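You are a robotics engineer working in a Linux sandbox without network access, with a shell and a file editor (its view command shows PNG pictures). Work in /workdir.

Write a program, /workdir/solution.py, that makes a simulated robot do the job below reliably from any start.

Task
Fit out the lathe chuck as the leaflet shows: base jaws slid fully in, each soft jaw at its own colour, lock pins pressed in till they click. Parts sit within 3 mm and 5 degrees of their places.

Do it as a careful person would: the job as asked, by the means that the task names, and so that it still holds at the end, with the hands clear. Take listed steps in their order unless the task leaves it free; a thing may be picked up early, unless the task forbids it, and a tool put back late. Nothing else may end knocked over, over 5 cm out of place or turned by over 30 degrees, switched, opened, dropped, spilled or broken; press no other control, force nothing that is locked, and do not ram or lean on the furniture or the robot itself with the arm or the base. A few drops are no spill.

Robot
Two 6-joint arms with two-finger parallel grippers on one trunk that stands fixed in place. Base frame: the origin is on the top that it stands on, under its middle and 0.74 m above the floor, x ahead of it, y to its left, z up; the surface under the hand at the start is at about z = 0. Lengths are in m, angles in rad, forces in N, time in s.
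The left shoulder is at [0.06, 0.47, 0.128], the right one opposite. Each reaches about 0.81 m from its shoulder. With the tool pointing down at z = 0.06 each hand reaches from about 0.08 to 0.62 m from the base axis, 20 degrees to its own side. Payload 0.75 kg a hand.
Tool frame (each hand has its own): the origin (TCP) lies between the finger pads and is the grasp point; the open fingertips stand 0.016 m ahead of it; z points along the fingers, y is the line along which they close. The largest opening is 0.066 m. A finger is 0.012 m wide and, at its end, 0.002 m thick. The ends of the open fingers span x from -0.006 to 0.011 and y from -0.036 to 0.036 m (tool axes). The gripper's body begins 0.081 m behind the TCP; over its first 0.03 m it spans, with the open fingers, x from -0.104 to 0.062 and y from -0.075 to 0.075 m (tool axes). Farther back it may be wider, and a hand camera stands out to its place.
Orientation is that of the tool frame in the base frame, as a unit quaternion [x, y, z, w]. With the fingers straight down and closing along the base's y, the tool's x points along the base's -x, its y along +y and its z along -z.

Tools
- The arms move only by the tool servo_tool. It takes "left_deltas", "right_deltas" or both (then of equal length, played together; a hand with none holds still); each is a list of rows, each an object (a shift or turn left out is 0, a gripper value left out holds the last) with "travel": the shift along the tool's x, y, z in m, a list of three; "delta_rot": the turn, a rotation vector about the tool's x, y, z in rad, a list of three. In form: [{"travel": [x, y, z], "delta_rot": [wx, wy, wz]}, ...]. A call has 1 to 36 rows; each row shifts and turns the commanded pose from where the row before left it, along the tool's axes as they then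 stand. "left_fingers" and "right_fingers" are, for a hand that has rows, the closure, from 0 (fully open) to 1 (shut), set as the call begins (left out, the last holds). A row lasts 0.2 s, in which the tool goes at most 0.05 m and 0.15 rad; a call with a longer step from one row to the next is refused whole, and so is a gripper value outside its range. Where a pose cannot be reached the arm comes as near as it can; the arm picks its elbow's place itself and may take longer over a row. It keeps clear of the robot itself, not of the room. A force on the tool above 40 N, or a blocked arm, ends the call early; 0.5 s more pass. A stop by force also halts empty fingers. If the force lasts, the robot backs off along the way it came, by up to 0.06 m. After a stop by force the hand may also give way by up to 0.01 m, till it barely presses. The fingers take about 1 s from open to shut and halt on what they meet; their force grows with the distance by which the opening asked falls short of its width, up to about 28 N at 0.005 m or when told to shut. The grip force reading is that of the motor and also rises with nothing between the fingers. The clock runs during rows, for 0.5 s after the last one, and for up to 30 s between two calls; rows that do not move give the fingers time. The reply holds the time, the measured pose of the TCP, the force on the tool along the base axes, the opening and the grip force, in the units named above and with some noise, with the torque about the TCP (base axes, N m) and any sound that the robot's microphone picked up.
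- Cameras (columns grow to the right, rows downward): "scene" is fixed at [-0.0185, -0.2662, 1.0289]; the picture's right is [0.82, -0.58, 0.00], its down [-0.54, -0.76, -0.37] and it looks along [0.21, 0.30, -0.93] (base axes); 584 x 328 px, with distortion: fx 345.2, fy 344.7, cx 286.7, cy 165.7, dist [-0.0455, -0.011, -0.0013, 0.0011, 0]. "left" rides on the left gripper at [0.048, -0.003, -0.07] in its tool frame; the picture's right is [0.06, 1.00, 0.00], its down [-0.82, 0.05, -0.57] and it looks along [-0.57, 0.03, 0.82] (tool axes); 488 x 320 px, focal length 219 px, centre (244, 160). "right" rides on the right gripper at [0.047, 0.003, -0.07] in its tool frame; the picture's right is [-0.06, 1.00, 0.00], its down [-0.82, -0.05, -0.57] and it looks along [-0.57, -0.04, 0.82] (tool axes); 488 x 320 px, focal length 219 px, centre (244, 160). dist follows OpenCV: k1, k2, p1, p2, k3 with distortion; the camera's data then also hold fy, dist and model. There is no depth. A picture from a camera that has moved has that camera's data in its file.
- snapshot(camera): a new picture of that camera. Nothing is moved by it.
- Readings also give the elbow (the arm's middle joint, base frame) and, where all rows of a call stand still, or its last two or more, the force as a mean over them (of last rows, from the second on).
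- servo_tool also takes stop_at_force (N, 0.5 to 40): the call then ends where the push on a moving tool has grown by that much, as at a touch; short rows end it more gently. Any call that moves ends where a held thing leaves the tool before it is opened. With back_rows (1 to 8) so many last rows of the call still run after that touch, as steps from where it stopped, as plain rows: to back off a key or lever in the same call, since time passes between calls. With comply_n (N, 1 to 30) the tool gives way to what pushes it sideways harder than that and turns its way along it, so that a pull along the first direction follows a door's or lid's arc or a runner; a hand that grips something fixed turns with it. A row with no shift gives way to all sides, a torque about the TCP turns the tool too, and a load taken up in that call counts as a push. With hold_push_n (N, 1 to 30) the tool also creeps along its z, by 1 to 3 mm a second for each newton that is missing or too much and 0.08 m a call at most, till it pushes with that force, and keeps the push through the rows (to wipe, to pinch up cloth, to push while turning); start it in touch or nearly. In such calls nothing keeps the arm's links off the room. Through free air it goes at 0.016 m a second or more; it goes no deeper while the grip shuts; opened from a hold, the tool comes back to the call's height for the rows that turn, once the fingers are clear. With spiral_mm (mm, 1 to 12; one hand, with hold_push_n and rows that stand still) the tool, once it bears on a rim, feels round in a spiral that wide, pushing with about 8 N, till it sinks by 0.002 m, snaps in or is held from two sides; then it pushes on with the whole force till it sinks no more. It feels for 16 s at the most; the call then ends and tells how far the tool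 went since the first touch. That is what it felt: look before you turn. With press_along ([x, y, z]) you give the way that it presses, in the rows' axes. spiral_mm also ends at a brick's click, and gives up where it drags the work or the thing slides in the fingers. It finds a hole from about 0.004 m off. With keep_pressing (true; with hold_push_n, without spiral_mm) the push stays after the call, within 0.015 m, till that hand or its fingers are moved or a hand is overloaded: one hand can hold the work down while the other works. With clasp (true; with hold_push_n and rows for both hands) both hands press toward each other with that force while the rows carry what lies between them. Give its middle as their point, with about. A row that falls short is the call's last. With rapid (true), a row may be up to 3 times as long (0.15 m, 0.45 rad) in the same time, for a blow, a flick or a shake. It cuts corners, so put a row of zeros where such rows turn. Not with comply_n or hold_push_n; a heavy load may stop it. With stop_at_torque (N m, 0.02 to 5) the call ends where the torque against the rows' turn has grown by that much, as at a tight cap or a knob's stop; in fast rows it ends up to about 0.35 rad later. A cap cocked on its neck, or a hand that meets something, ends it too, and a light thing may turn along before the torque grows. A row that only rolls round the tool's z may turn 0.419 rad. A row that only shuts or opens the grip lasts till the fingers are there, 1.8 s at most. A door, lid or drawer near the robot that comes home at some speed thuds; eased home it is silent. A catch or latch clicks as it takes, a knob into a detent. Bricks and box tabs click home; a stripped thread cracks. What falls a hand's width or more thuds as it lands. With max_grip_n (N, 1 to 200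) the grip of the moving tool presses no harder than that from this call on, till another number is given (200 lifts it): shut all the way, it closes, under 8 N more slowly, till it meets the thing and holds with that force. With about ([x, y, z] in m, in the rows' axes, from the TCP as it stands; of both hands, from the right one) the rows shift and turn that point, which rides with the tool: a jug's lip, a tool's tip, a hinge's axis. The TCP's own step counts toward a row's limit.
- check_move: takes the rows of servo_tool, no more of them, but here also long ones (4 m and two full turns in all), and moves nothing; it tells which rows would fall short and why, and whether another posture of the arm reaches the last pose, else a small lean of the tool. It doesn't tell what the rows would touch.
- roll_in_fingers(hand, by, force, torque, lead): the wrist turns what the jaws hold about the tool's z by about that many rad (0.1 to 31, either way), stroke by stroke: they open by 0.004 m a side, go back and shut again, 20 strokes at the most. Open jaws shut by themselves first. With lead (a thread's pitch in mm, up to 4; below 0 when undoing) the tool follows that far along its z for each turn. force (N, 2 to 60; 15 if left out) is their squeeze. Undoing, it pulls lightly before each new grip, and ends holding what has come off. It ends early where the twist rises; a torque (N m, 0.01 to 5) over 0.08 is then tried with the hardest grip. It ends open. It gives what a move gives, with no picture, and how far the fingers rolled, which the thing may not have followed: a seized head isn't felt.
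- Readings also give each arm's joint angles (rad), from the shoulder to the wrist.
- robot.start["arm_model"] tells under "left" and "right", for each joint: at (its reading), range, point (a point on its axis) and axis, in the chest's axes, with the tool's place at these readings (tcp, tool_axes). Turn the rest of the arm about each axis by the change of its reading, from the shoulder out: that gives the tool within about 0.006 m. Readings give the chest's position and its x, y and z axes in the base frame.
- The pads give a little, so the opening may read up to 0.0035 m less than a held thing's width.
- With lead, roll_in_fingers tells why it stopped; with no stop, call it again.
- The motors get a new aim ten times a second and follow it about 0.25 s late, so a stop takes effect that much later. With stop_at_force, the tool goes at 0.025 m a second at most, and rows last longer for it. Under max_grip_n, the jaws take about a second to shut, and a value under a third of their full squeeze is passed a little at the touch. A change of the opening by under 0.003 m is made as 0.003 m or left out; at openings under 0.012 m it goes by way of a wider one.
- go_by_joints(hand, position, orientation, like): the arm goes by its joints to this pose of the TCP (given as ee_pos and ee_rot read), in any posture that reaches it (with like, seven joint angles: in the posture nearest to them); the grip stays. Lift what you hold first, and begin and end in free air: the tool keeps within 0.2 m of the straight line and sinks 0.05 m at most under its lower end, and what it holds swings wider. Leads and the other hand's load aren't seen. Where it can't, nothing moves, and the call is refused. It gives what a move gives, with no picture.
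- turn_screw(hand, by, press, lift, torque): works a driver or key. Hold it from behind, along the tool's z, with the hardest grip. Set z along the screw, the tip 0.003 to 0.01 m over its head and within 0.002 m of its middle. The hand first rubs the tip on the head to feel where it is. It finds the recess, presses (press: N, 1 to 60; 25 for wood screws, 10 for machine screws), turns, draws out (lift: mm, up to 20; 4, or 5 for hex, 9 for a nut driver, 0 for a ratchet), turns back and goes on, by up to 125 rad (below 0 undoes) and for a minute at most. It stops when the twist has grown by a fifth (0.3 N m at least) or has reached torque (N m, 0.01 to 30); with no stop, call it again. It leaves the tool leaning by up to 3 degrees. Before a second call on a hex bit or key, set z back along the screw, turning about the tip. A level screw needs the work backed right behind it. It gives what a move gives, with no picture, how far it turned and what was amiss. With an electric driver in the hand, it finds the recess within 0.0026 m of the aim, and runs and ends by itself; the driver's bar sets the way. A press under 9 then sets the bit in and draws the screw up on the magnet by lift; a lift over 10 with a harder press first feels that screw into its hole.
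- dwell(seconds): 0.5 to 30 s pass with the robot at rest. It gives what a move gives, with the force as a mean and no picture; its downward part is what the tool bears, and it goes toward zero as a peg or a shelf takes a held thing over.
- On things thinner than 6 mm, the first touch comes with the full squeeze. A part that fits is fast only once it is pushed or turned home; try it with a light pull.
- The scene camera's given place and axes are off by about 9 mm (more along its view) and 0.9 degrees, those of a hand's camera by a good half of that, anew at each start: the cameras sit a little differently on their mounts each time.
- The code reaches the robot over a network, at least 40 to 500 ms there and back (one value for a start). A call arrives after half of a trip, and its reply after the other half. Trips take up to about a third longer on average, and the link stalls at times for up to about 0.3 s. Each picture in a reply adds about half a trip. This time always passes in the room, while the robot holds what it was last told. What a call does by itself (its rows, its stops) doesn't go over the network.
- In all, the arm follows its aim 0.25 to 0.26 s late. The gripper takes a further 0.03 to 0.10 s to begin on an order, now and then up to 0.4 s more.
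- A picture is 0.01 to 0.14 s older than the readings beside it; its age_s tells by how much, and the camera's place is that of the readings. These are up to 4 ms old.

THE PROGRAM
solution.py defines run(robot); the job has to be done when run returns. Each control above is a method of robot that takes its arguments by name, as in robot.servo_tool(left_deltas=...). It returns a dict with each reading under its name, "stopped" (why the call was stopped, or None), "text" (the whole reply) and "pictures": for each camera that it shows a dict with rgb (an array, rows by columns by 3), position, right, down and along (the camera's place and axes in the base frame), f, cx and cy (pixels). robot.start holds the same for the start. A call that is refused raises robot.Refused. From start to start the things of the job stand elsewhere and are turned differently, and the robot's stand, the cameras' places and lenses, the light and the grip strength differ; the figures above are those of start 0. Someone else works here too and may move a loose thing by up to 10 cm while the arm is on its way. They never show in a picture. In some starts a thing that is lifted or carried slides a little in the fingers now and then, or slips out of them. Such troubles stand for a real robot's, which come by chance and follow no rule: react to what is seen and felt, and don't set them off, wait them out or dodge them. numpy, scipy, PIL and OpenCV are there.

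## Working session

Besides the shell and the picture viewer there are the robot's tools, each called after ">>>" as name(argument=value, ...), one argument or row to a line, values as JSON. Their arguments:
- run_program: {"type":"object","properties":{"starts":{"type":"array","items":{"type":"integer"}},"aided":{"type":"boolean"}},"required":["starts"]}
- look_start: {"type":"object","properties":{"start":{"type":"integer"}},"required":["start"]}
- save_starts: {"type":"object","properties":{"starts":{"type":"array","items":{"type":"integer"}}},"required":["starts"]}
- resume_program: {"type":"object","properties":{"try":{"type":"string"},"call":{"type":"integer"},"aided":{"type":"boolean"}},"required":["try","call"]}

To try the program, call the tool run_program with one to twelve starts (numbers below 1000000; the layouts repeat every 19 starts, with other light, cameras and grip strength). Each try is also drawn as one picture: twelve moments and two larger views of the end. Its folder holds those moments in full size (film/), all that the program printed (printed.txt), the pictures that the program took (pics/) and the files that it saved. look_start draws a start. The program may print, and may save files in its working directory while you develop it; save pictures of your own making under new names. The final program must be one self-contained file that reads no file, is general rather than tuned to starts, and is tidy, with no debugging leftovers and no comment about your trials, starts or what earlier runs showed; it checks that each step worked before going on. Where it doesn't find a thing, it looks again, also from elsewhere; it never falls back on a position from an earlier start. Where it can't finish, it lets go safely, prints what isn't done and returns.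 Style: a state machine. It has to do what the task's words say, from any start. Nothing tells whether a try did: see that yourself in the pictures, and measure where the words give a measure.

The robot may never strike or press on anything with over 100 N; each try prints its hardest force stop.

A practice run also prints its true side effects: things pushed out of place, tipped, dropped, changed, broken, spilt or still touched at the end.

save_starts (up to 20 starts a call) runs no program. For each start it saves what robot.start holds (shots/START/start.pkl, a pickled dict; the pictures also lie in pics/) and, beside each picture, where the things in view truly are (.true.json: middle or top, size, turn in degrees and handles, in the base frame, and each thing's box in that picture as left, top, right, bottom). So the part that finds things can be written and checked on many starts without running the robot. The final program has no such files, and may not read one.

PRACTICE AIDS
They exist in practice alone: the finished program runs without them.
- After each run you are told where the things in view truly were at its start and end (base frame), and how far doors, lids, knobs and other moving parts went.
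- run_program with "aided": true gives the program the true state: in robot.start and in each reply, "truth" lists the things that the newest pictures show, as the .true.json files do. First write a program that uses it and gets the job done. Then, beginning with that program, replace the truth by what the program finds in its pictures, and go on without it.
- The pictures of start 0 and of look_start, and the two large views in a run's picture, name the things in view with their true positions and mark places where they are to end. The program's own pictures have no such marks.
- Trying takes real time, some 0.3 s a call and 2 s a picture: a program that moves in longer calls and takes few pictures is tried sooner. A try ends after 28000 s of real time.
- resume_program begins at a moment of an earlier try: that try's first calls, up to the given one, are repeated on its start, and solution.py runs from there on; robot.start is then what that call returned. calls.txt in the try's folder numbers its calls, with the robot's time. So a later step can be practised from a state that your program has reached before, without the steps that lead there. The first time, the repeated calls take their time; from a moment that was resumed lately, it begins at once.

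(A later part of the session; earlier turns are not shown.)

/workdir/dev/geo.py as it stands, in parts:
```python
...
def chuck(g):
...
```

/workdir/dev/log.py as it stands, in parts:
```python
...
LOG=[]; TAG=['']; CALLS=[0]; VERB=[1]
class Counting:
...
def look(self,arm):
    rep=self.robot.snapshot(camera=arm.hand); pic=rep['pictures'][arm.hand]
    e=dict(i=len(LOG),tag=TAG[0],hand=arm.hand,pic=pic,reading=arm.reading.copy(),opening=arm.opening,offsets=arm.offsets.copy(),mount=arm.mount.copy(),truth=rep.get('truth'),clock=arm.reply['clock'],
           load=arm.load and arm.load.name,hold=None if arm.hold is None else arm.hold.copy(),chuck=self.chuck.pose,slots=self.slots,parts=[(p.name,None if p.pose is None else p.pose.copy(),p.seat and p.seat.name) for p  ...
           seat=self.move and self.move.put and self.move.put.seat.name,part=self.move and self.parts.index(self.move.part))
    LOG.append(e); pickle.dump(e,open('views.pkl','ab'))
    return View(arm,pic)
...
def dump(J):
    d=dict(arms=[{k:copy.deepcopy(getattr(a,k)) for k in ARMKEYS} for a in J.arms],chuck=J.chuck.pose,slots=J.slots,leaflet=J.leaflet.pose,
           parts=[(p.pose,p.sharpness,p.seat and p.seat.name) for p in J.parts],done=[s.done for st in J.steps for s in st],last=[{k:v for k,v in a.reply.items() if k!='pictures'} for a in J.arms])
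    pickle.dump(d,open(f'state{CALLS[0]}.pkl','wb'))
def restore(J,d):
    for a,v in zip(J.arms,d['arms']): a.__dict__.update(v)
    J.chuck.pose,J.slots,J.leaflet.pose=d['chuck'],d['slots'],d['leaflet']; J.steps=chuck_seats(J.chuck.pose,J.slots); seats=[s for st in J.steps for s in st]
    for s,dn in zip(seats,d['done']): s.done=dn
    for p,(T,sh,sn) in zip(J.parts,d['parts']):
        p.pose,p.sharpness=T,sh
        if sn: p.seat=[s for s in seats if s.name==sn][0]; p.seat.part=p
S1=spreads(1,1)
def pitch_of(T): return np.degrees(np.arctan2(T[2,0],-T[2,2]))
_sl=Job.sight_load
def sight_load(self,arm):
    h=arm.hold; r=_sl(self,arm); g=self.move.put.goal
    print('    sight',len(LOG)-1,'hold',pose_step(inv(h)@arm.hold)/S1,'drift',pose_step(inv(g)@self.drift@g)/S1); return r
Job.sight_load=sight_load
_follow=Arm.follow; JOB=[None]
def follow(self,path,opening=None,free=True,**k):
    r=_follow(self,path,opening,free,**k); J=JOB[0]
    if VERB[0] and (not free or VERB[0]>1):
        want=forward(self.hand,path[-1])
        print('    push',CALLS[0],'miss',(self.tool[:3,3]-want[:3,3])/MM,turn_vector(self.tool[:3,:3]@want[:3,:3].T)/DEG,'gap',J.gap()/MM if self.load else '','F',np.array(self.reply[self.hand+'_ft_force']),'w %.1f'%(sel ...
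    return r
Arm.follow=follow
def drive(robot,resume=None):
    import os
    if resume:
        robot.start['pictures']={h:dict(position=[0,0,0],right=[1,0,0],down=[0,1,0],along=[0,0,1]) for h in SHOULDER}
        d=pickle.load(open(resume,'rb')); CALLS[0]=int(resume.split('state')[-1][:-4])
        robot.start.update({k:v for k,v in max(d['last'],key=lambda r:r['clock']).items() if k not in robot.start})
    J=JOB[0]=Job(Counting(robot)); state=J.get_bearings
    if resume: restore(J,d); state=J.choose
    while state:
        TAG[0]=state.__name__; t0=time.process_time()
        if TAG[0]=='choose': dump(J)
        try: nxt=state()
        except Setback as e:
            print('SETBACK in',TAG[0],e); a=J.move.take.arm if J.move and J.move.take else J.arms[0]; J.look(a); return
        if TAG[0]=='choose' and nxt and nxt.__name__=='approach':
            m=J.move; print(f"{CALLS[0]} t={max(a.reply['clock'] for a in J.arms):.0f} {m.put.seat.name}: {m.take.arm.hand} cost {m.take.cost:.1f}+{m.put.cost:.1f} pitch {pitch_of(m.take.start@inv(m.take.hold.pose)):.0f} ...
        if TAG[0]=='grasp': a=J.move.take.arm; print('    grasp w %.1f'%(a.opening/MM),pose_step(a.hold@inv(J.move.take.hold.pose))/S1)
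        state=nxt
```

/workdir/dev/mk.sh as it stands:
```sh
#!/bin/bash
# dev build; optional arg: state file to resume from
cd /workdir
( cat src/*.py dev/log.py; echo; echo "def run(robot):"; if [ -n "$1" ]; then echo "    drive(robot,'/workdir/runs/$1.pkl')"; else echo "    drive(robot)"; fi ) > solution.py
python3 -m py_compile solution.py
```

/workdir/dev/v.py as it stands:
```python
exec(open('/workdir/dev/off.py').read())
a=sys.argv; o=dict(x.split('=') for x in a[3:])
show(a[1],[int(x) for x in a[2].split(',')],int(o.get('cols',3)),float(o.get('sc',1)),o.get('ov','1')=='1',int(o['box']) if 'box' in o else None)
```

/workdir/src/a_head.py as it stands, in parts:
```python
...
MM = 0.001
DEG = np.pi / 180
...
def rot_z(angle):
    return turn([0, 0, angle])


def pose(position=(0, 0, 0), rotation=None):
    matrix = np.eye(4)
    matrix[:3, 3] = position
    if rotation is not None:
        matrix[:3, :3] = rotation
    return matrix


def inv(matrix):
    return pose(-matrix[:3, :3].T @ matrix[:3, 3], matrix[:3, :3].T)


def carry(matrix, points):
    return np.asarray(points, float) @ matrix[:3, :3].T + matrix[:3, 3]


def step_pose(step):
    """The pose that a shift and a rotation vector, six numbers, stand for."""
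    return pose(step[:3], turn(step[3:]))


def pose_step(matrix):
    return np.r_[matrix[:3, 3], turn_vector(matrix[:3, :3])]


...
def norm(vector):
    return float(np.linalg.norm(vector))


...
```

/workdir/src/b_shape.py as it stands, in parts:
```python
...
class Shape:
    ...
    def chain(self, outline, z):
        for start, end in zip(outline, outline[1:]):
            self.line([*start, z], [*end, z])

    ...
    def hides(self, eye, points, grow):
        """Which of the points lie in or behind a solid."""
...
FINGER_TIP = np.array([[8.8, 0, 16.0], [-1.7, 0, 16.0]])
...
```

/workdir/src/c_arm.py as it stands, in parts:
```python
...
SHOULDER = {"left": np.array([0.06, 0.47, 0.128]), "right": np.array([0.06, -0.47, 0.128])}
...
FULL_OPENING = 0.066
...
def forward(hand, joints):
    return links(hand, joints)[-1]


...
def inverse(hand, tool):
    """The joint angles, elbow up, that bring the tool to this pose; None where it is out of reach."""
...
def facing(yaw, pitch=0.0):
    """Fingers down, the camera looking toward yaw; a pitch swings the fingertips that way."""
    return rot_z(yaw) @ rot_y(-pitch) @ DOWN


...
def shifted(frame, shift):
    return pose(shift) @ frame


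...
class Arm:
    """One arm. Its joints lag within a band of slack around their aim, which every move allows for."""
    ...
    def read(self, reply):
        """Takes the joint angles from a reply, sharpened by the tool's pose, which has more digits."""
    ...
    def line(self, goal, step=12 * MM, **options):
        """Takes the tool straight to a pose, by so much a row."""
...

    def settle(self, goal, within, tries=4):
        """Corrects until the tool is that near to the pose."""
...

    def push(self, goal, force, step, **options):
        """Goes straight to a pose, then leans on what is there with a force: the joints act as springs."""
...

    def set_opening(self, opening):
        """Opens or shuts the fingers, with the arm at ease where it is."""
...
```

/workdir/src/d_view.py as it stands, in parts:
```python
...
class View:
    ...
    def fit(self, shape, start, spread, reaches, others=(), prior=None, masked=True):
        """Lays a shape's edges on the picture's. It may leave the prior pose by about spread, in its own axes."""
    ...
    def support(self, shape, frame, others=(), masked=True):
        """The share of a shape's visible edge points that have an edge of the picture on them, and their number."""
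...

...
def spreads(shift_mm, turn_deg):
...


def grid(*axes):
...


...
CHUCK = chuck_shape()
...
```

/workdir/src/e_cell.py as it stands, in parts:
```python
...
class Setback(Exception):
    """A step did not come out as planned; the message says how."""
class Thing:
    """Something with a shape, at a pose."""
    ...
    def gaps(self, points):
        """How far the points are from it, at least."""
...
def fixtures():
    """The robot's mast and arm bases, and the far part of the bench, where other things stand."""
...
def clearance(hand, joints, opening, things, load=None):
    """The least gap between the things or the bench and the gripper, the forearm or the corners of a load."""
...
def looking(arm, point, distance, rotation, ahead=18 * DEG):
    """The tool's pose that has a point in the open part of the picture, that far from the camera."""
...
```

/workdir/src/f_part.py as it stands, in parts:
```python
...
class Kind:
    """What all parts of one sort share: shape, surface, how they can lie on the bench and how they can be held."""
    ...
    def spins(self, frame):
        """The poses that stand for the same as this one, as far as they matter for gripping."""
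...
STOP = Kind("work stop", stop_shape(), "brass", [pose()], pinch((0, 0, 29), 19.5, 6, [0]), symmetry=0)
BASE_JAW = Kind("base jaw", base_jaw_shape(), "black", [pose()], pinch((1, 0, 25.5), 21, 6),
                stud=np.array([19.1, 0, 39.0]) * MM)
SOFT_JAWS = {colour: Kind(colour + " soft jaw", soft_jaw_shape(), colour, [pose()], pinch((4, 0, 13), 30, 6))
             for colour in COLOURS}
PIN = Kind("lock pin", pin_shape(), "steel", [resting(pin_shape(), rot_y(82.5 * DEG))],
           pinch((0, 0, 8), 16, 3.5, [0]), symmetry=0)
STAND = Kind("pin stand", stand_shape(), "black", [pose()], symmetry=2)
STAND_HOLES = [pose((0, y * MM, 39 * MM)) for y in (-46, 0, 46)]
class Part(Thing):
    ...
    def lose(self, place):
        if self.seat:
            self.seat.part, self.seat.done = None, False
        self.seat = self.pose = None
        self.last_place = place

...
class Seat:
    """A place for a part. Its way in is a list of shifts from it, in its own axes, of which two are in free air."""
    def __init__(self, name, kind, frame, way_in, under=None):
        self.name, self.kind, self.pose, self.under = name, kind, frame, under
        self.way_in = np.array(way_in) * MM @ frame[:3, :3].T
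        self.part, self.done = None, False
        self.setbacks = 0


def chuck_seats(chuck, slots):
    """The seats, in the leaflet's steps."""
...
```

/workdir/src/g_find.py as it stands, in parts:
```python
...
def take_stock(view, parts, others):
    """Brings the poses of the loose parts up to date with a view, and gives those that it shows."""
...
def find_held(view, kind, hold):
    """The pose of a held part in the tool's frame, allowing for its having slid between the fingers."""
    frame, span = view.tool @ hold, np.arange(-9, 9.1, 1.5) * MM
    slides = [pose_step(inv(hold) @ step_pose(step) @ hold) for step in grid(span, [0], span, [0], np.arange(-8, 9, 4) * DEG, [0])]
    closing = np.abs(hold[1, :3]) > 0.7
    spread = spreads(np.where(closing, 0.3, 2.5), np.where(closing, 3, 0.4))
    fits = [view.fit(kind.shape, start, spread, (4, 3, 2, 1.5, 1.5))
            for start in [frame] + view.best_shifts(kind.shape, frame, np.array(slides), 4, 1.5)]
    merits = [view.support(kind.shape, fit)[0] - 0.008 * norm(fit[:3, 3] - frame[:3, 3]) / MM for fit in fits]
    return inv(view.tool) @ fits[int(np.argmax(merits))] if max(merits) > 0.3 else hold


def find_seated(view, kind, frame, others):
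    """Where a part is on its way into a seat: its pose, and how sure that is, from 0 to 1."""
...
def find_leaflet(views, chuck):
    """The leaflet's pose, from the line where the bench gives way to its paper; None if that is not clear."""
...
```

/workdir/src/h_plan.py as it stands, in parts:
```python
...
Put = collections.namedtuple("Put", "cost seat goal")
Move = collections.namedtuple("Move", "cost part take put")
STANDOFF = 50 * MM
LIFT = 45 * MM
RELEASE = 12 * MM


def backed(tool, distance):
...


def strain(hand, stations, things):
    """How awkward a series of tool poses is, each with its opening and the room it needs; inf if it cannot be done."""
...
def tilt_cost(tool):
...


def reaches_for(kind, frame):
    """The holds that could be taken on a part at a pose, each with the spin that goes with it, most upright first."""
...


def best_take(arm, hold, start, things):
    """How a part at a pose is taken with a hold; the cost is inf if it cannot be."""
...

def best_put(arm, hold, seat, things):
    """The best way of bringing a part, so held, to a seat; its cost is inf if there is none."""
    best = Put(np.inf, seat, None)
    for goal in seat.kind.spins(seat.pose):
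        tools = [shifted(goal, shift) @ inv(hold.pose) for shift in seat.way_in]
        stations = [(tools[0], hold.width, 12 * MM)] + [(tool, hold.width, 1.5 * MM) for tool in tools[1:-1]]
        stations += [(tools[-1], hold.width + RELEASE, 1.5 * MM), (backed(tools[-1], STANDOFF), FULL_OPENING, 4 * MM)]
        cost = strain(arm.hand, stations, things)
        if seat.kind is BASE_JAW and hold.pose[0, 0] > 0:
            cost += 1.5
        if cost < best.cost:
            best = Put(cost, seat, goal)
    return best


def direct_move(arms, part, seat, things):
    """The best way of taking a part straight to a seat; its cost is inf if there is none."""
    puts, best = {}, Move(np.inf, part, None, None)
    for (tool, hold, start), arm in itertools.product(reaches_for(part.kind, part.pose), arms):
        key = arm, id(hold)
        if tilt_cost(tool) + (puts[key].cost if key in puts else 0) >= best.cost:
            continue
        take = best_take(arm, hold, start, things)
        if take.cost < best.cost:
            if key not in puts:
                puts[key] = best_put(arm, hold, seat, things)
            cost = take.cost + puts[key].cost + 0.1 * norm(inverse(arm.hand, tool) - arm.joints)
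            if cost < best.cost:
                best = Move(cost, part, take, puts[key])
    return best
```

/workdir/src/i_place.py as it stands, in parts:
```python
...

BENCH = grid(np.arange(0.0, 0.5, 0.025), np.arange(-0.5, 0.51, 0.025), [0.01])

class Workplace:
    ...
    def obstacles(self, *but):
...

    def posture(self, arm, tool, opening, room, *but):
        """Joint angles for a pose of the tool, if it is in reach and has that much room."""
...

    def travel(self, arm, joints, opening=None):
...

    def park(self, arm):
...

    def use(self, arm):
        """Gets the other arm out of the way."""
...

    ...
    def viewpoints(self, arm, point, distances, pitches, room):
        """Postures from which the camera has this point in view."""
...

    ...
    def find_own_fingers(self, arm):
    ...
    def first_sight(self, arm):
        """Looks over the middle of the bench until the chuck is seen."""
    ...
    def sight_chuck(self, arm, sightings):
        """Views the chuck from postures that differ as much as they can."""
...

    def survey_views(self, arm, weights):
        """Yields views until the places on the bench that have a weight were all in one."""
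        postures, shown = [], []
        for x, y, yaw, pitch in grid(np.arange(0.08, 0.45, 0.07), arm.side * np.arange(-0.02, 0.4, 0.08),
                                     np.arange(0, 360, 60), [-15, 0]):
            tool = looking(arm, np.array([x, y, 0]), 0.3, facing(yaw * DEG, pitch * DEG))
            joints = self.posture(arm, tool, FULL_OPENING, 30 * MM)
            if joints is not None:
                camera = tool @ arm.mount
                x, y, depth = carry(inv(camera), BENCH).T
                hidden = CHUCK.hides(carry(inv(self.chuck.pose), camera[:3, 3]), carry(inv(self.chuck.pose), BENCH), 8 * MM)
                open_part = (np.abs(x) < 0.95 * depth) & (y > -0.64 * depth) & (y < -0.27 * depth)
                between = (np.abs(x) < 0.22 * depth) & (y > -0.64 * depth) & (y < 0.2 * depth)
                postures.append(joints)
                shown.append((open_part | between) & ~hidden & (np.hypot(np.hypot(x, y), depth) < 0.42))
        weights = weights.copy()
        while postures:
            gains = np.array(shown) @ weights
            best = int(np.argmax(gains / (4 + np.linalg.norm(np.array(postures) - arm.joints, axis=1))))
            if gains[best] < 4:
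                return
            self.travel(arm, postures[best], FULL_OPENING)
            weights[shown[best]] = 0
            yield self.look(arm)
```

```bash
cd /workdir && python3 - <<'E'
s=open('src/g_find.py').read()
s=s.replace('''    spread = spreads(np.where(closing, 0.3, 2.5), np.where(closing, 3, 0.4))
''','''    spread = spreads(np.where(closing, 0.3, 1.2), np.where(closing, 1.5, 0.4))
''')
s=s.replace('''    merits = [view.support(kind.shape, fit)[0] - 0.008 * norm(fit[:3, 3] - frame[:3, 3]) / MM for fit in fits]
''','''    merits = [view.support(kind.shape, fit)[0] - 0.008 * norm(pose_step(inv(frame) @ fit) / spreads(1, 1)) for fit in fits]
''')
open('src/g_find.py','w').write(s)

s=open('src/h_plan.py').read()
a=s.index('def best_put(')
s=s[:a]+'''def best_put(arm, hold, seat, things):
    """The best way of bringing a part, so held, to a seat; the cost is inf if there is none."""
    best = Put(np.inf, seat, None)
    for goal in seat.kind.spins(seat.pose):
        tools = [shifted(goal, shift) @ inv(hold.pose) for shift in seat.way_in]
        if tools[0][2, 2] > -0.35 or abs(tools[0][2, 1]) > 0.3:
            continue
        stations = [(tools[0], hold.width, 12 * MM)] + [(tool, hold.width, 1.5 * MM) for tool in tools[1:-1:2]]
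        stations += [(tools[-1], hold.width + RELEASE, 1.5 * MM), (backed(tools[-1], STANDOFF), FULL_OPENING, 4 * MM)]
        cost = strain(arm.hand, stations, things)
        if seat.kind is PIN and hold.pose[0, 2] > 0.3:
            cost += 8
        if cost < best.cost:
            best = Put(cost, seat, goal)
    return best


def direct_move(arms, part, seat, things):
    """The best way of taking a part straight to a seat; its cost is inf if there is none."""
    puts, best = {}, Move(np.inf, part, None, None)
    for (tool, hold, start), arm in itertools.product(reaches_for(part.kind, part.pose), arms):
        key = arm, id(hold)
        if tilt_cost(tool) + (puts[key].cost if key in puts else 0) >= best.cost:
            continue
        take = best_take(arm, hold, start, things)
        if take.cost < best.cost:
            if key not in puts:
                puts[key] = best_put(arm, hold, seat, things)
            cost = take.cost + puts[key].cost + 0.1 * norm(inverse(arm.hand, tool) - arm.joints)
            if cost < best.cost:
                best = Move(cost, part, take, puts[key])
    return best


def takes(arms, kind, frame, things):
    """All ways of taking a part that lies at a pose, best first."""
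    found = [best_take(arm, hold, start, things) for _, hold, start in reaches_for(kind, frame) for arm in arms]
    return sorted((take for take in found if take.cost < np.inf), key=lambda take: take.cost)


def bench_spots(kind, rests, near, things):
    """Seats on free parts of the bench, for a part in each of these rests and turned every way; the roomiest first."""
    places = grid(np.arange(0.1, 0.44, 0.03), np.arange(-0.39, 0.4, 0.03), [0.012])
    room = np.min([thing.gaps(places) for thing in things], axis=0)
    merit = np.where(room > 48 * MM, np.minimum(room, 0.1) - 0.15 * np.linalg.norm(places - near, axis=1), -np.inf)
    while merit.max() > -np.inf:
        place = places[merit.argmax()]
        merit[np.linalg.norm(places - place, axis=1) < 70 * MM] = -np.inf
        yield [Seat("the bench", kind, pose(place * [1, 1, 0], rot_z(yaw * DEG)) @ rest,
                    np.array([(0, 0, 45), (0, 0, 12), (0, 0, 0)]) @ rest[:3, :3])
               for rest in rests for yaw in ([0] if kind.round and abs(rest[2, 2]) > 0.9 else range(0, 360, 30))]


def relay_move(arms, part, seat, things):
    """The best way of laying a part down elsewhere so that it can be gripped anew for its seat."""
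    kind, best = part.kind, Move(np.inf, part, None, None)
    firsts = varied(takes(arms, kind, part.pose, things))
    onward = {(arm, id(hold)): best_put(arm, hold, seat, things).cost for arm in arms for hold in kind.holds}
    for count, spots in enumerate(bench_spots(kind, kind.rests, part.middle, things) if firsts else ()):
        for spot in spots:
            seconds = sorted(((onward[arm, id(hold)] + tilt_cost(tool), arm, hold, start) for arm in arms
                              for tool, hold, start in reaches_for(kind, spot.pose)), key=lambda way: way[0])[:8]
            second = min([onward[arm, id(hold)] + best_take(arm, hold, start, things).cost
                          for least, arm, hold, start in seconds if least < best.cost], default=np.inf)
            for take in firsts:
                if take.cost + second < best.cost:
                    put = best_put(take.arm, take.hold, spot, things)
                    if take.cost + put.cost + second < best.cost:
                        best = Move(take.cost + put.cost + second, part, take, put)
        if best.cost < 9 + 2 * count:
            break
    return best


def varied(found):
    """The first of each set of takes that have the same arm and hold."""
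    return list({(take.arm, id(take.hold)): take for take in found[::-1]}.values())[::-1]


def best_press(arms, point, things):
    """The arm and the tool's pose that best bring the shut fingertips down on a point."""
    best = np.inf, None, None
    for pitch, yaw, arm in itertools.product((0, 10, -10, 20, -20, 30, -30, 40), range(0, 360, 30), arms):
        rotation = facing(yaw * DEG, pitch * DEG)
        tip = (FINGER_TIP.mean(0) + [np.clip(0.3 * pitch, -4, 4), 0, 0]) * MM
        tool = pose(point - rotation @ tip, rotation)
        if tilt_cost(tool) < best[0]:
            stations = [(shifted(tool, (0, 0, z * MM)), opening, room * MM)
                        for z, opening, room in ((55, FULL_OPENING, 8), (20, 0, 3), (-3, 0, 2))]
            cost = strain(arm.hand, stations, things)
            cost += 0 if cost == np.inf else 0.2 * norm(inverse(arm.hand, tool) - arm.joints)
            best = min(best, (cost, arm, tool), key=lambda way: way[0])
    return best[1:]
'''
s=s.replace("RELEASE = 12 * MM\n","RELEASE = 12 * MM\nAWKWARD = 13\n")
open('src/h_plan.py','w').write(s)

s=open('src/i_place.py').read()
s=s.replace("BENCH = grid(np.arange(0.0, 0.5, 0.025), np.arange(-0.5, 0.51, 0.025), [0.01])","BENCH = grid(np.arange(-0.05, 0.54, 0.025), np.arange(-0.55, 0.56, 0.025), [0.01])")
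a=s.index('    def survey_views(')
s=s[:a]+'''    def survey_views(self, arm, weights, distance=0.3, least=4):
        """Yields views until hardly any place on the bench that has a weight has not been in one."""
        postures, shown = [], []
        for x, y, yaw, pitch in grid(np.arange(0.01, 0.52, 0.07), arm.side * np.arange(-0.1, 0.5, 0.08),
                                     np.arange(0, 360, 60), [-15, 0]):
            tool = looking(arm, np.array([x, y, 0]), distance, facing(yaw * DEG, pitch * DEG))
            joints = self.posture(arm, tool, FULL_OPENING, 30 * MM)
            if joints is not None:
                camera = tool @ arm.mount
                x, y, depth = carry(inv(camera), BENCH).T
                open_part = (np.abs(x) < 0.95 * depth) & (y > -0.64 * depth) & (y < -0.27 * depth)
                between = (np.abs(x) < 0.22 * depth) & (y > -0.64 * depth) & (y < 0.2 * depth)
                visible = (open_part | between) & (np.hypot(np.hypot(x, y), depth) < 1.4 * distance)
                for thing in (self.chuck, self.fixtures[0]):
                    local = inv(thing.pose)
                    visible[visible] = ~thing.shape.hides(carry(local, camera[:3, 3]), carry(local, BENCH[visible]), 8 * MM)
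                postures.append(joints)
                shown.append(visible)
        weights = weights.copy()
        while postures:
            gains = np.array(shown) @ weights
            best = int(np.argmax(gains / (4 + np.linalg.norm(np.array(postures) - arm.joints, axis=1))))
            if gains[best] < least:
                return
            self.use(arm)
            self.travel(arm, postures[best], FULL_OPENING)
            weights[shown[best]] = 0
            yield self.look(arm)

    def views_of(self, arm, point, count):
        """Yields close views of a point, each from another side."""
        postures, visited = self.viewpoints(arm, point, [0.14], [0, 20], 25 * MM), []
        while postures and len(visited) < count:
            merit = [min([norm(joints - other) for other in visited] + [1.5]) - 0.3 * norm(joints - arm.joints)
                     for joints in postures]
            visited.append(postures.pop(int(np.argmax(merit))))
            self.use(arm)
            self.travel(arm, visited[-1], FULL_OPENING)
            yield self.look(arm)

    def chuck_drift(self, view, *held):
        """How far the chuck lies, in this view, from where the calibration has it."""
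        others = [part for part in self.parts if part.seat] + list(held)
        return view.fit(CHUCK, self.chuck.pose, spreads(0.5, 0.12), (3, 2, 1.5), others) @ inv(self.chuck.pose)
'''
open('src/i_place.py','w').write(s)
E
cat > src/j_job.py <<'E'


# ---------------------------------------------------------------- the job, as a state machine

PATIENCE = 10
HOME = 1.4 * MM
FEELERS = np.array([(0, 0), (0, 0), (1.5, 0), (-1.5, 0), (0, 1.5), (0, -1.5), (3, 0), (-3, 0), (0, 3), (0, -3)]) * MM
UP = np.array([0.0, 0.0, 1.0])


class Job(Workplace):
    """Each state is a method that does one thing, checks it, and returns the next state."""

    def __init__(self, robot):
        super().__init__(robot)
        self.steps = []
        self.arm, self.seat, self.move = self.arms[0], None, None
        self.drift = np.eye(4)
        self.inspected = False

    # ---- finding things

    def get_bearings(self):
        left, right = self.arms
        self.find_own_fingers(right)
        self.park(right)
        self.find_own_fingers(left)
        self.first_sight(left)
        sightings = []
        for arm in self.arms:
            self.use(arm)
            self.sight_chuck(arm, sightings)
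        self.steps = chuck_seats(self.chuck.pose, self.slots)
        return self.survey

    def survey(self):
        views = []
        x, y, _ = BENCH.T
        for arm in self.arms[::-1]:
            for view in self.survey_views(arm, 1.0 * ((y * arm.side > -0.01) & (np.abs(y) < 0.46) & (x > -0.01) & (x < 0.46))):
                self.take_stock(view)
                views.append(view)
        leaflet = find_leaflet(views, self.chuck.pose)
        if leaflet is not None:
            self.leaflet.pose = leaflet
        return self.choose

    def search(self):
        """Looks for a part around where it last was, and then all over the bench."""
        part = min((part for part in self.parts if part.pose is None), key=lambda part: part.searches)
        part.searches += 1
        if part.last_place is not None and part.searches < 3:
            weights = np.exp(-0.5 * np.sum((BENCH - part.last_place)[:, :2] ** 2, axis=1) / 0.09 ** 2)
            arms = sorted(self.arms, key=lambda arm: norm(SHOULDER[arm.hand] - part.last_place))
        else:
            weights = np.ones(len(BENCH))
            arms = self.arms if part.kind in (STOP, BASE_JAW) else self.arms[::-1]
        for arm in arms:
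            for view in self.survey_views(arm, weights, 0.28 if part.searches % 2 else 0.22, 1.5):
                self.take_stock(view)
                if part.pose is not None:
                    part.searches = 0
                    return self.choose
        return self.choose

    # ---- deciding

    def choose(self):
        step = next((step for step in self.steps if not all(seat.done for seat in step)), None)
        if step is None:
            return self.finish if self.inspected else self.inspect
        seats = [seat for seat in step if not seat.done and seat.setbacks < PATIENCE]
        self.inspected, self.move = False, None
        for self.seat in seats:
            if self.seat.part:
                return self.press if self.seat.kind is PIN else self.push_home
        kinds = [seat.kind for seat in seats]
        if any(part.pose is None and part.searches < (4 if part.kind in kinds else 1) for part in self.parts):
            return self.search
        plans = []
        for seat in seats:
            parts = [part for part in self.parts if part.kind is seat.kind and not part.seat and part.pose is not None]
            moves = [direct_move(self.arms, part, seat, self.obstacles(part)) for part in parts]
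            if moves and min(move.cost for move in moves) > AWKWARD:
                moves += [relay_move(self.arms, part, seat, self.obstacles(part)) for part in parts]
            plans += [(seat, move) for move in sorted(moves, key=lambda move: move.cost)[:1] if move.cost < np.inf]
        if not plans:
            return self.finish
        self.seat, self.move = max(plans, key=lambda plan: plan[1].cost)
        self.arm = self.move.take.arm
        return self.approach

    # ---- taking a part

    def approach(self):
        _, part, take, _ = self.move
        self.stand_off(take)
        part.sharpness = 0.0
        if part not in self.take_stock(self.look(self.arm)):
            part.lose(part.last_place if part.pose is None else part.middle)
            raise Setback("the %s is not where it was" % part.name)
        start = min(part.kind.spins(part.pose), key=lambda start: norm(pose_step(inv(take.start) @ start)[3:]))
        self.move = self.move._replace(take=best_take(self.arm, take.hold, start, self.obstacles(part)))
        if self.move.take.cost == np.inf or norm(pose_step(inv(take.start) @ start) / spreads(15, 15)) > 1:
            return self.choose
        return self.grasp

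    def stand_off(self, take):
        self.use(take.arm)
        self.travel(take.arm, inverse(take.arm.hand, backed(take.start @ inv(take.hold.pose), STANDOFF)), FULL_OPENING)

    def close_on(self, take):
        arm, tool = take.arm, take.start @ inv(take.hold.pose)
        arm.line(backed(tool, 0.6 * STANDOFF), opening=take.opening)
        arm.settle(backed(tool, 0.6 * STANDOFF), 1.2 * MM)
        if arm.line(tool, 5 * MM, stop_at_force=20):
            arm.settle(tool, 0.9 * MM)
        if norm(arm.tool[:3, 3] - tool[:3, 3]) > 4 * MM:
            raise Setback("the fingers met something on their way down")
        arm.set_opening(0)
        if abs(arm.opening - take.hold.width) > 4 * MM:
            raise Setback("the fingers did not close on the part")
        arm.hold = centred(inv(arm.tool) @ take.start, take.hold.pose)

    def grasp(self):
        _, part, take, _ = self.move
        self.close_on(take)
        self.arm.load, part.pose = part, None
        if not self.arm.line(shifted(self.arm.tool, LIFT * UP), 9 * MM):
            raise Setback("the %s did not come up" % part.name)
        return self.bring

    # ---- placing it

    def tool_for(self, shift):
        """The tool's pose that has the held part that far from its goal."""
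        return self.drift @ shifted(self.move.put.goal, shift) @ inv(self.arm.hold)

    def shortfall(self, shift):
        """How far the held part is from where it would be at that shift from its goal."""
        return (self.arm.tool @ self.arm.hold - self.drift @ shifted(self.move.put.goal, shift))[:3, 3]

    def check_load(self):
        if self.arm.opening < self.move.take.hold.width - 5 * MM:
            raise Setback("the %s has slipped out" % self.arm.load.name)

    def sight_load(self):
        arm = self.arm
        self.check_load()
        view = self.look(arm)
        arm.hold = find_held(view, arm.load.kind, arm.hold)
        if self.move.put.seat is self.seat:
            self.drift = self.chuck_drift(view, Thing(arm.load.name, arm.load.shape, view.tool @ arm.hold))

    def bring(self):
        arm, seat = self.arm, self.move.put.seat
        self.drift = np.eye(4)
        joints = inverse(arm.hand, self.tool_for(seat.way_in[0]))
        if joints is None:
            raise Setback("%s is out of reach" % seat.name)
        self.travel(arm, joints)
        self.sight_load()
        arm.line(self.tool_for(seat.way_in[1]), 8 * MM)
        self.sight_load()
        return self.insert

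    def insert(self):
        arm, seat = self.arm, self.move.put.seat
        axes = seat.pose[:3, :3] if seat is self.seat else np.eye(3)
        outward = axes[:, 0] if seat is self.seat and seat.kind is BASE_JAW else UP
        first, second = FEELERS[seat.setbacks % len(FEELERS)]
        aside = first * UP / 2 + second * axes[:, 1] if outward is not UP else axes @ [first, second, 0]
        if seat.under:
            aside = aside + (seat.under.part.pose[:3, 3] - seat.under.pose[:3, 3]) * [1, 1, 0]
        arm.settle(self.tool_for(seat.way_in[1] + aside), 0.6 * MM)
        for index, shift in enumerate(seat.way_in[2:], 2):
            if index < len(seat.way_in) - 1:
                arm.line(self.tool_for(shift + aside), 3 * MM, free=False, stop_at_force=20)
            else:
                arm.push(self.tool_for(shift), -outward * (4 if outward is not UP else 2), 3 * MM, stop_at_force=25)
            self.check_load()
            if self.shortfall(shift) @ outward > (1.5 if index == len(seat.way_in) - 1 else 3.5) * MM:
                arm.push(self.tool_for(shift), -outward * 5, 3 * MM, stop_at_force=25)
                self.check_load()
            if self.shortfall(shift) @ outward > 3.5 * MM:
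                back = max(self.shortfall(seat.way_in[1]) @ -outward, 0) * outward
                arm.line(shifted(arm.tool, back), 5 * MM, free=False)
                raise Setback("%s is blocked" % seat.name)
        return self.release

    def let_go(self, arm):
        arm.set_opening(min(arm.opening + RELEASE + 2 * MM, FULL_OPENING))
        arm.load = None
        arm.line(backed(arm.tool, 0.55 * STANDOFF), 6 * MM)
        arm.line(backed(arm.tool, 0.45 * STANDOFF), opening=FULL_OPENING)

    def release(self):
        _, part, _, put = self.move
        if put.seat is self.seat:
            part.pose, part.seat, self.seat.part = inv(self.drift) @ self.arm.tool @ self.arm.hold, self.seat, part
        else:
            part.pose, part.sharpness = put.goal, 0.0
        self.let_go(self.arm)
        if part.seat:
            return self.check
        self.take_stock(self.look(self.arm))
        return self.choose

    def press(self):
        seat = self.seat
        place = seat.pose[:3, 3] + (seat.under.part.pose[:3, 3] - seat.under.pose[:3, 3]) * [1, 1, 0]
        arm, tool = best_press(self.arms, place + PIN_HEAD * UP, self.obstacles(seat.part))
        if arm is None:
            raise Setback("%s cannot be reached" % seat.name)
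        self.arm = arm
        self.use(arm)
        self.travel(arm, inverse(arm.hand, shifted(tool, 55 * MM * UP)), 0)
        above = shifted(tool, (seat.part.pose[2, 3] - seat.pose[2, 3] + 6 * MM) * UP)
        arm.line(above, 8 * MM)
        arm.settle(above, 0.7 * MM)
        clicks = arm.clicks
        for force in (6, 12, 20, 28):
            arm.push(tool, -force * (UP + 0.1 * seat.pose[:3, 0]), 3 * MM)
            proud = arm.tool[2, 3] - tool[2, 3]
            if proud < -5 * MM or (arm.clicks > clicks and force > 6):
                break
        arm.line(shifted(tool, 25 * MM * UP), 6 * MM)
        arm.line(shifted(tool, 55 * MM * UP), opening=FULL_OPENING)
        seat.clicked = seat.clicked or arm.clicks > clicks or abs(proud) < 2 * MM
        return self.check

    def push_home(self):
        """Takes hold of a jaw that stands out of its slot, and slides it all the way in."""
        seat, part = self.seat, self.seat.part
        found = takes(self.arms, part.kind, part.pose, self.obstacles(part))
        if not found:
            raise Setback("%s cannot be reached" % seat.name)
        self.arm = found[0].arm
        self.stand_off(found[0])
        self.close_on(found[0])
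        self.arm.push(seat.pose @ inv(self.arm.hold), -(4 + seat.setbacks) * seat.pose[:3, 0], 3 * MM, stop_at_force=25)
        self.let_go(self.arm)
        return self.check

    # ---- checking

    def judge(self, view, seat, drift):
        """Notes how a seat's part sits, if the view shows it."""
        part = seat.part
        others = [Thing(thing.name, thing.shape, drift @ thing.pose) for thing in [self.chuck] + self.parts
                  if thing is self.chuck or thing.seat and thing is not part]
        start = seat.pose if not seat.under else seat.under.part.pose @ inv(seat.under.pose) @ seat.pose
        frame, sure = find_seated(view, seat.kind, drift @ start, others)
        if sure < 0.45:
            return False
        part.pose = inv(drift) @ frame
        x, _, z = carry(inv(seat.pose), part.pose[:3, 3])
        seat.done = seat.clicked and z < 3.5 * MM if seat.kind is PIN else seat.kind is STOP or x < HOME
        if seat.kind in SOFT_JAWS.values():
            seat.under.part.pose = shifted(seat.under.pose, max(x, 0) * seat.pose[:3, 0])
        return True

    def check(self):
        seat, was = self.seat, self.seat.part.pose
        for view in itertools.chain([self.look(self.arm)], self.views_of(self.arm, seat.pose[:3, 3], 2)):
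            if self.judge(view, seat, self.chuck_drift(view)):
                if not seat.done and norm(seat.part.pose[:3, 3] - was[:3, 3]) < 5 * MM and seat.kind is not PIN:
                    seat.setbacks += 1
                return self.choose
        seat.part.lose(seat.pose[:3, 3])
        raise Setback("%s is not in its place" % seat.name)

    def inspect(self):
        """Looks over the finished chuck once more."""
        unseen = self.steps[0] + self.steps[2] + self.steps[3]
        for view in self.views_of(self.arm, self.chuck.pose[:3, 3] + 30 * MM * UP, 4):
            drift = self.chuck_drift(view)
            unseen = [seat for seat in unseen if not self.judge(view, seat, drift)]
            if not unseen:
                break
        self.inspected = True
        return self.choose

    # ---- setbacks and the end

    def recover(self):
        arm = self.arm
        part = arm.load
        if part and arm.opening > self.move.take.hold.width - 5 * MM:
            return self.bring if self.seat.setbacks < PATIENCE else self.finish
        if part:
            arm.load, place = None, (arm.tool @ arm.hold)[:3, 3]
            part.lose(place)
            if self.move.put.seat is self.seat and norm(place - self.seat.pose[:3, 3]) < 75 * MM:
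                part.pose, part.seat, self.seat.part = self.seat.pose, self.seat, part
                arm.line(backed(arm.tool, 0.4 * STANDOFF), 6 * MM)
                arm.line(backed(arm.tool, 0.4 * STANDOFF), opening=FULL_OPENING)
                return self.check
        if clearance(arm.hand, arm.joints, FULL_OPENING, self.obstacles()) < 5 * MM or arm.tool[2, 3] < 50 * MM:
            self.let_go(arm)
        return self.choose if self.steps else self.get_bearings

    def finish(self):
        for arm in self.arms:
            self.park(arm)
        missing = [seat.name for step in self.steps for seat in step if not seat.done]
        print("Not done: %s." % ", ".join(missing) if missing else "The chuck is fitted out.")
        return None


def centred(seen, planned):
    """The hold that results when the fingers close on a part: squared up and centred between them."""
    step = pose_step(seen @ inv(planned))
    return step_pose(step * [1, 0, 1, 0, 1, 0]) @ planned
E
python3 - <<'E'
s=open('/workdir/src/f_part.py').read()
s=s.replace("        self.part, self.done = None, False\n        self.setbacks","        self.part, self.done, self.clicked = None, False, False\n        self.setbacks")
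s=s.replace("self.seat.part, self.seat.done = None, False","self.seat.part, self.seat.done, self.seat.clicked = None, False, False")
s=s.replace("STAND = Kind(","PIN_HEAD = 15.55 * MM\nSTAND = Kind(")
open('/workdir/src/f_part.py','w').write(s)
s=open('/workdir/dev/log.py').read()
s=s.replace("done=[s.done for st in J.steps for s in st]","done=[(s.done,s.clicked) for st in J.steps for s in st]").replace("for s,dn in zip(seats,d['done']): s.done=dn","for s,dn in zip(seats,d['done']): s.done,s.clicked=dn if type(dn)==tuple else (dn,False)")
s=s.replace("parts=[(p.pose,p.sharpness,p.seat and p.seat.name) for p in J.parts]","parts=[(p.pose,p.sharpness,p.seat and p.seat.name) for p in J.parts],places=[p.last_place for p in J.parts]")
s=s.replace("    for p,(T,sh,sn) in zip","    for p,pl in zip(J.parts,d.get('places',[])): p.last_place=pl\n    for p,(T,sh,sn) in zip")
s=s.replace("seat=self.move and self.move.put and self.move.put.seat.name,","seat=self.seat and self.seat.name,")
a=s.index("_sl=Job.sight_load")
s=s[:a]+'''_sl=Job.sight_load
def sight_load(self):
    h=self.arm.hold; r=_sl(self); g=self.move.put.goal
    print('    sight',len(LOG)-1,'hold',pose_step(inv(h)@self.arm.hold)/S1,'drift',(pose_step(inv(g)@self.drift@g)/S1)[:3]); return r
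Job.sight_load=sight_load
_judge=Job.judge
def judge(self,view,seat,drift):
    r=_judge(self,view,seat,drift); print('    judge',len(LOG)-1,seat.name,r,carry(inv(seat.pose),seat.part.pose[:3,3])/MM if r else '',seat.done); return r
Job.judge=judge
_follow=Arm.follow; JOB=[None]
def follow(self,path,opening=None,free=True,**k):
    r=_follow(self,path,opening,free,**k); J=JOB[0]
    if not free:
        want=forward(self.hand,path[-1]); seat=J.move.put.seat if J.move else J.seat
        at=carry(inv(J.drift@seat.pose),(self.tool@self.hold)[:3,3] if TAG[0]!='press' else carry(self.tool,[0.0035,0,0.016])-[0,0,PIN_HEAD])
        print('    push',CALLS[0],'at',at/MM,'miss',(self.tool[:3,3]-want[:3,3])/MM,'F',np.array(self.reply[self.hand+'_ft_force']),'w %.1f'%(self.opening/MM))
    return r
Arm.follow=follow
def drive(robot,resume=None):
    if resume:
        robot.start['pictures']={h:dict(position=[0,0,0],right=[1,0,0],down=[0,1,0],along=[0,0,1]) for h in SHOULDER}
        d=pickle.load(open(resume,'rb')); CALLS[0]=int(resume.split('state')[-1][:-4])
        robot.start.update({k:v for k,v in max(d['last'],key=lambda r:r['clock']).items() if k not in robot.start})
    J=JOB[0]=Job(Counting(robot)); state=J.get_bearings; notes=[]; out=sys.stdout; sys.stdout=open('log.txt','w',buffering=1)
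    if resume: restore(J,d); state=J.choose
    try:
      while state:
        TAG[0]=state.__name__; t0=time.process_time(); now=lambda:f"{CALLS[0]} v{len(LOG)} t={max(a.reply['clock'] for a in J.arms):.0f}"
        if TAG[0]=='choose': dump(J)
        if TAG[0] in ('search','press','push_home','inspect','recover','finish'): print(now(),TAG[0],J.seat and J.seat.name)
        if TAG[0] in ('search','push_home'): notes.append(TAG[0])
        try: nxt=state()
        except (Setback,robot.Refused) as e:
            print(now(),'SETBACK in',TAG[0],e); notes.append(f'[{CALLS[0]} {TAG[0]}: {e}]'[:90]); nxt=J.recover
            if J.seat: J.seat.setbacks+=1
            if sum(n[0]=='[' for n in notes)>14: break
        if TAG[0]=='choose' and nxt and nxt.__name__=='approach':
            m=J.move; print(f"{now()} {J.seat.name}{'' if m.put.seat is J.seat else ' RELAY'}: {m.take.arm.hand} cost {m.cost:.1f} {m.take.cost:.1f}+{m.put.cost:.1f} pitch {-pitch_of(m.take.start@inv(m.take.hold.pose)):.0f}>{-pitch_of(m.put.goal@inv(m.take.hold.pose)):.0f} cpu {time.process_time()-t0:.1f}")
            if m.put.seat is not J.seat: notes.append('relay')
        if TAG[0]=='grasp': a=J.arm; print('    grasp w %.1f'%(a.opening/MM),pose_step(a.hold@inv(J.move.take.hold.pose))/S1)
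        state=nxt
    finally:
        sys.stdout=out; print(''.join('+' if s.done else '-' for st in J.steps for s in st),*notes)
'''
open('/workdir/dev/log.py','w').write(s)
E
cd /workdir && dev/mk.sh 012_start0/state246
```

```text
(no output)
```

>>> resume_program(
  try="012_start0",
  call=246,
)

```text
start 0: the program ran to its end; ended at 869 s after 147 calls; force stops 0; side effects: none; picture: runs/014_start0/film.png
truly, at the start (base frame, m): brass work stop middle [0.271, 0.352, 0.022], turned -129.0 degrees; base jaw middle [0.102, 0.142, 0.02], turned -148.0 degrees; red soft jaw middle [0.222, -0.232, 0.012], turned -92.0 degrees; base jaw middle [0.285, 0.251, 0.02], turned -29.0 degrees; blue soft jaw middle [0.39, -0.081, 0.012], turned -85.0 degrees; base jaw middle [0.381, 0.039, 0.02], turned 127.0 degrees; green soft jaw middle [0.115, -0.141, 0.012], turned -3.0 degrees; lock pin middle [0.108, -0.31, 0.007], turned -164.0 degrees; lock pin middle [0.242, -0.399, 0.007], turned 159.0 degrees; lock pin middle [0.301, -0.365, 0.007], turned -71.0 degrees; leaflet middle [0.552, 0.076, 0.133], turned -91.0 degrees; black pin stand middle [0.255, -0.305, 0.02], turned -90.0 degrees
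truly, at the end (base frame, m): brass work stop middle [0.245, 0.0, 0.076], turned -87.0 degrees; base jaw middle [0.272, -0.047, 0.074], turned -60.0 degrees; red soft jaw middle [0.193, 0.0, 0.092], turned -180.0 degrees; base jaw middle [0.191, 0.0, 0.074], turned -180.0 degrees; blue soft jaw middle [0.271, -0.045, 0.092], turned -60.0 degrees; base jaw middle [0.276, 0.052, 0.074], turned 60.0 degrees; green soft jaw middle [0.275, 0.051, 0.092], turned 60.0 degrees; lock pin middle [0.193, 0.0, 0.097], turned -51.0 degrees; lock pin middle [0.271, -0.045, 0.097], turned -114.0 degrees; lock pin middle [0.412, -0.031, 0.007], turned -10.0 degrees; black pin stand middle [0.255, -0.305, 0.02], turned -90.0 degrees; safety goggles middle [0.62, -0.5, 0.037], turned -102.0 degrees; oil can middle [0.62, 0.5, 0.093], turned -70.0 degrees
++++++++-+ [264 insert: the lock pin at green is blocked] [293 check: the lock pin at green is not in its place] search relay [375 bring: the right arm was stopped on its way] search [390 bring: the right arm was stopped on its way] search
```

```bash
cd /workdir && cut -c1-200 runs/014_start0/log.txt
```

```text
246 v0 t=531 the lock pin at green: right cost 6.8 2.5+4.0 pitch -31>53 cpu 2.0
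    grasp w 14.6 [0.7 0.  0.7 0.  0.1 0. ]
    sight 1 hold [-0.3  0.   0.8  0.1  0.8  0. ] drift [ 0.  0. -0.]
    sight 2 hold [-0.2  0.1 -0.   0.  -0.3  0. ] drift [ 0.   0.2 -0.2]
    push 262 at [ 2.4  0.8 30.9] miss [-0.2  2.   5.8] F [0.2 0.5 4.1] w 14.6
    push 263 at [-0.7  1.7 29.3] miss [ 6.   3.7 21.5] F [-0.5 -0.9 13.4] w 14.6
    push 264 at [ 0.2  1.8 34.1] miss [ 0.4  0.9 -2.9] F [-0.8  0.8 -0.2] w 14.6
264 v3 t=571 SETBACK in insert the lock pin at green is blocked
264 v3 t=571 recover the lock pin at green
    sight 3 hold [ 2.3  0.3 -0.6  0.1  4.2 -0. ] drift [ 0.  0. -0.]
    sight 4 hold [-0.1  0.  -0.  -0.   0.4  0. ] drift [ 0.   0.2 -0.2]
    push 273 at [ 0.7  0.3 29. ] miss [-0.5  0.4  3.9] F [ 0.9 -1.2  1.6] w 14.6
    push 274 at [-6.6 12.1 17.7] miss [-6.1  5.  11.2] F [-2.5 -2.8  6.1] w 14.6
    push 275 at [-1.8  7.8 10.1] miss [-4.8  4.2  4.9] F [-1.   0.1  2.3] w 14.6
    judge 5 the lock pin at green True [ 0.7 -0.  16.3] False
279 v6 t=597 press the lock pin at green
    push 285 at [-1.5  1.8 -3.9] miss [2.1 0.2 3.3] F [-0.4  2.4  1.3] w 0.0
    push 286 at [ -5.5   8.3 -12.9] miss [-0.6  0.4  1.5] F [-1.8  2.1 -0.2] w 0.0
    judge 6 the lock pin at green False  False
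    judge 7 the lock pin at green False  False
    judge 8 the lock pin at green False  False
293 v9 t=632 SETBACK in check the lock pin at green is not in its place
293 v9 t=632 recover the lock pin at green
293 v9 t=632 search the lock pin at blue
295 v10 t=638 the lock pin at blue: left cost 6.1 3.0+3.0 pitch -37>45 cpu 3.3
    grasp w 14.3 [-1.   0.  -0.2  0.  -0.1  0. ]
    sight 11 hold [-0.2  0.1 -1.9  0.   0.9  0. ] drift [-0.  0. -0.]
    sight 12 hold [-0.1 -0.1  0.5 -0.1 -3.2 -0. ] drift [-0.   0.1  0. ]
    push 309 at [ 1.7  1.5 25.6] miss [ 1.2 -0.6  0.6] F [ 0.2  1.7 -2.1] w 14.6
    push 310 at [ 0.8  1.1 13.8] miss [ 4.5 -1.1  7.3] F [ 2.1 -2.6  5.7] w 14.6
    judge 13 the lock pin at blue True [ 0.5  0.7 13.3] False
314 v14 t=683 press the lock pin at blue
      # 322 heard: snap
    push 322 at [-0.4  0.2  1.3] miss [ 3.8 -0.3  8.7] F [ 0.2 -2.3  6.1] w 0.0
    push 323 at [-0.  -0.1  0.2] miss [ 8.5 -1.3 14.8] F [ 1.7 -2.1 11. ] w 0.0
    judge 14 the lock pin at blue True [-0.3  0.5 -1.5] True
326 v15 t=713 the lock pin at red: right cost 7.0 1.8+5.1 pitch -23>60 cpu 1.1
    grasp w 14.6 [-1.3  0.  -0.5  0.  -0.3  0. ]
    sight 16 hold [-0.2  0.  -0.2 -0.   0.4 -0. ] drift [-0.  0. -0.]
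    sight 17 hold [ 0.1  0.   0.  -0.   0.3  0. ] drift [ 0.3 -0.   0.5]
    push 346 at [ 0.1  0.4 24.5] miss [-0.4  0.3 -0.5] F [ 0.4 -0.3 -0.6] w 14.6
    push 347 at [ 0.2 -0.2 12.2] miss [0.  3.1 5.7] F [-1.3  0.8  3.5] w 14.6
    judge 18 the lock pin at red True [-0.2  0.9 18.5] False
351 v19 t=761 press the lock pin at red
      # 358 heard: snap
    push 358 at [-1.5  1.5 -0.2] miss [-3.7  2.3  7.9] F [-0.9 -1.3  1.6] w 0.0
    push 359 at [-1.4  1.4 -0.3] miss [-8.6  5.7 15.2] F [-3.1 -0.4 13.3] w 0.0
    judge 19 the lock pin at red True [-0.4  0.4  0.6] True
362 v20 t=786 the lock pin at green RELAY: right cost 7.7 1.0+0.5 pitch 6>8 cpu 2.8
    grasp w 14.6 [ 0.6  0.  -0.4  0.   0.   0. ]
      # 375 stopped in row 27 (right hand): the held thing left the tool; the commanded pose is now the measured one
375 v21 t=824 SETBACK in bring the right arm was stopped on its way
375 v21 t=824 recover the lock pin at green
375 v21 t=824 search the lock pin at green
377 v22 t=828 the lock pin at green: right cost 6.3 3.1+3.0 pitch -37>45 cpu 0.8
    grasp w 14.6 [-0.   0.  -0.   0.   0.1  0. ]
      # 390 heard: thud stopped in row 13 (right hand): the held thing left the tool; the commanded pose is now the measured one
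390 v23 t=859 SETBACK in bring the right arm was stopped on its way
390 v23 t=859 recover the lock pin at green
390 v23 t=859 search the lock pin at green
392 v24 t=862 finish the lock pin at green
Not done: the lock pin at green.
```

```bash
cd /workdir && python3 dev/v.py 014_start0 1,2,3,4,5,6,20,22,23
```

```text
(no output)
```

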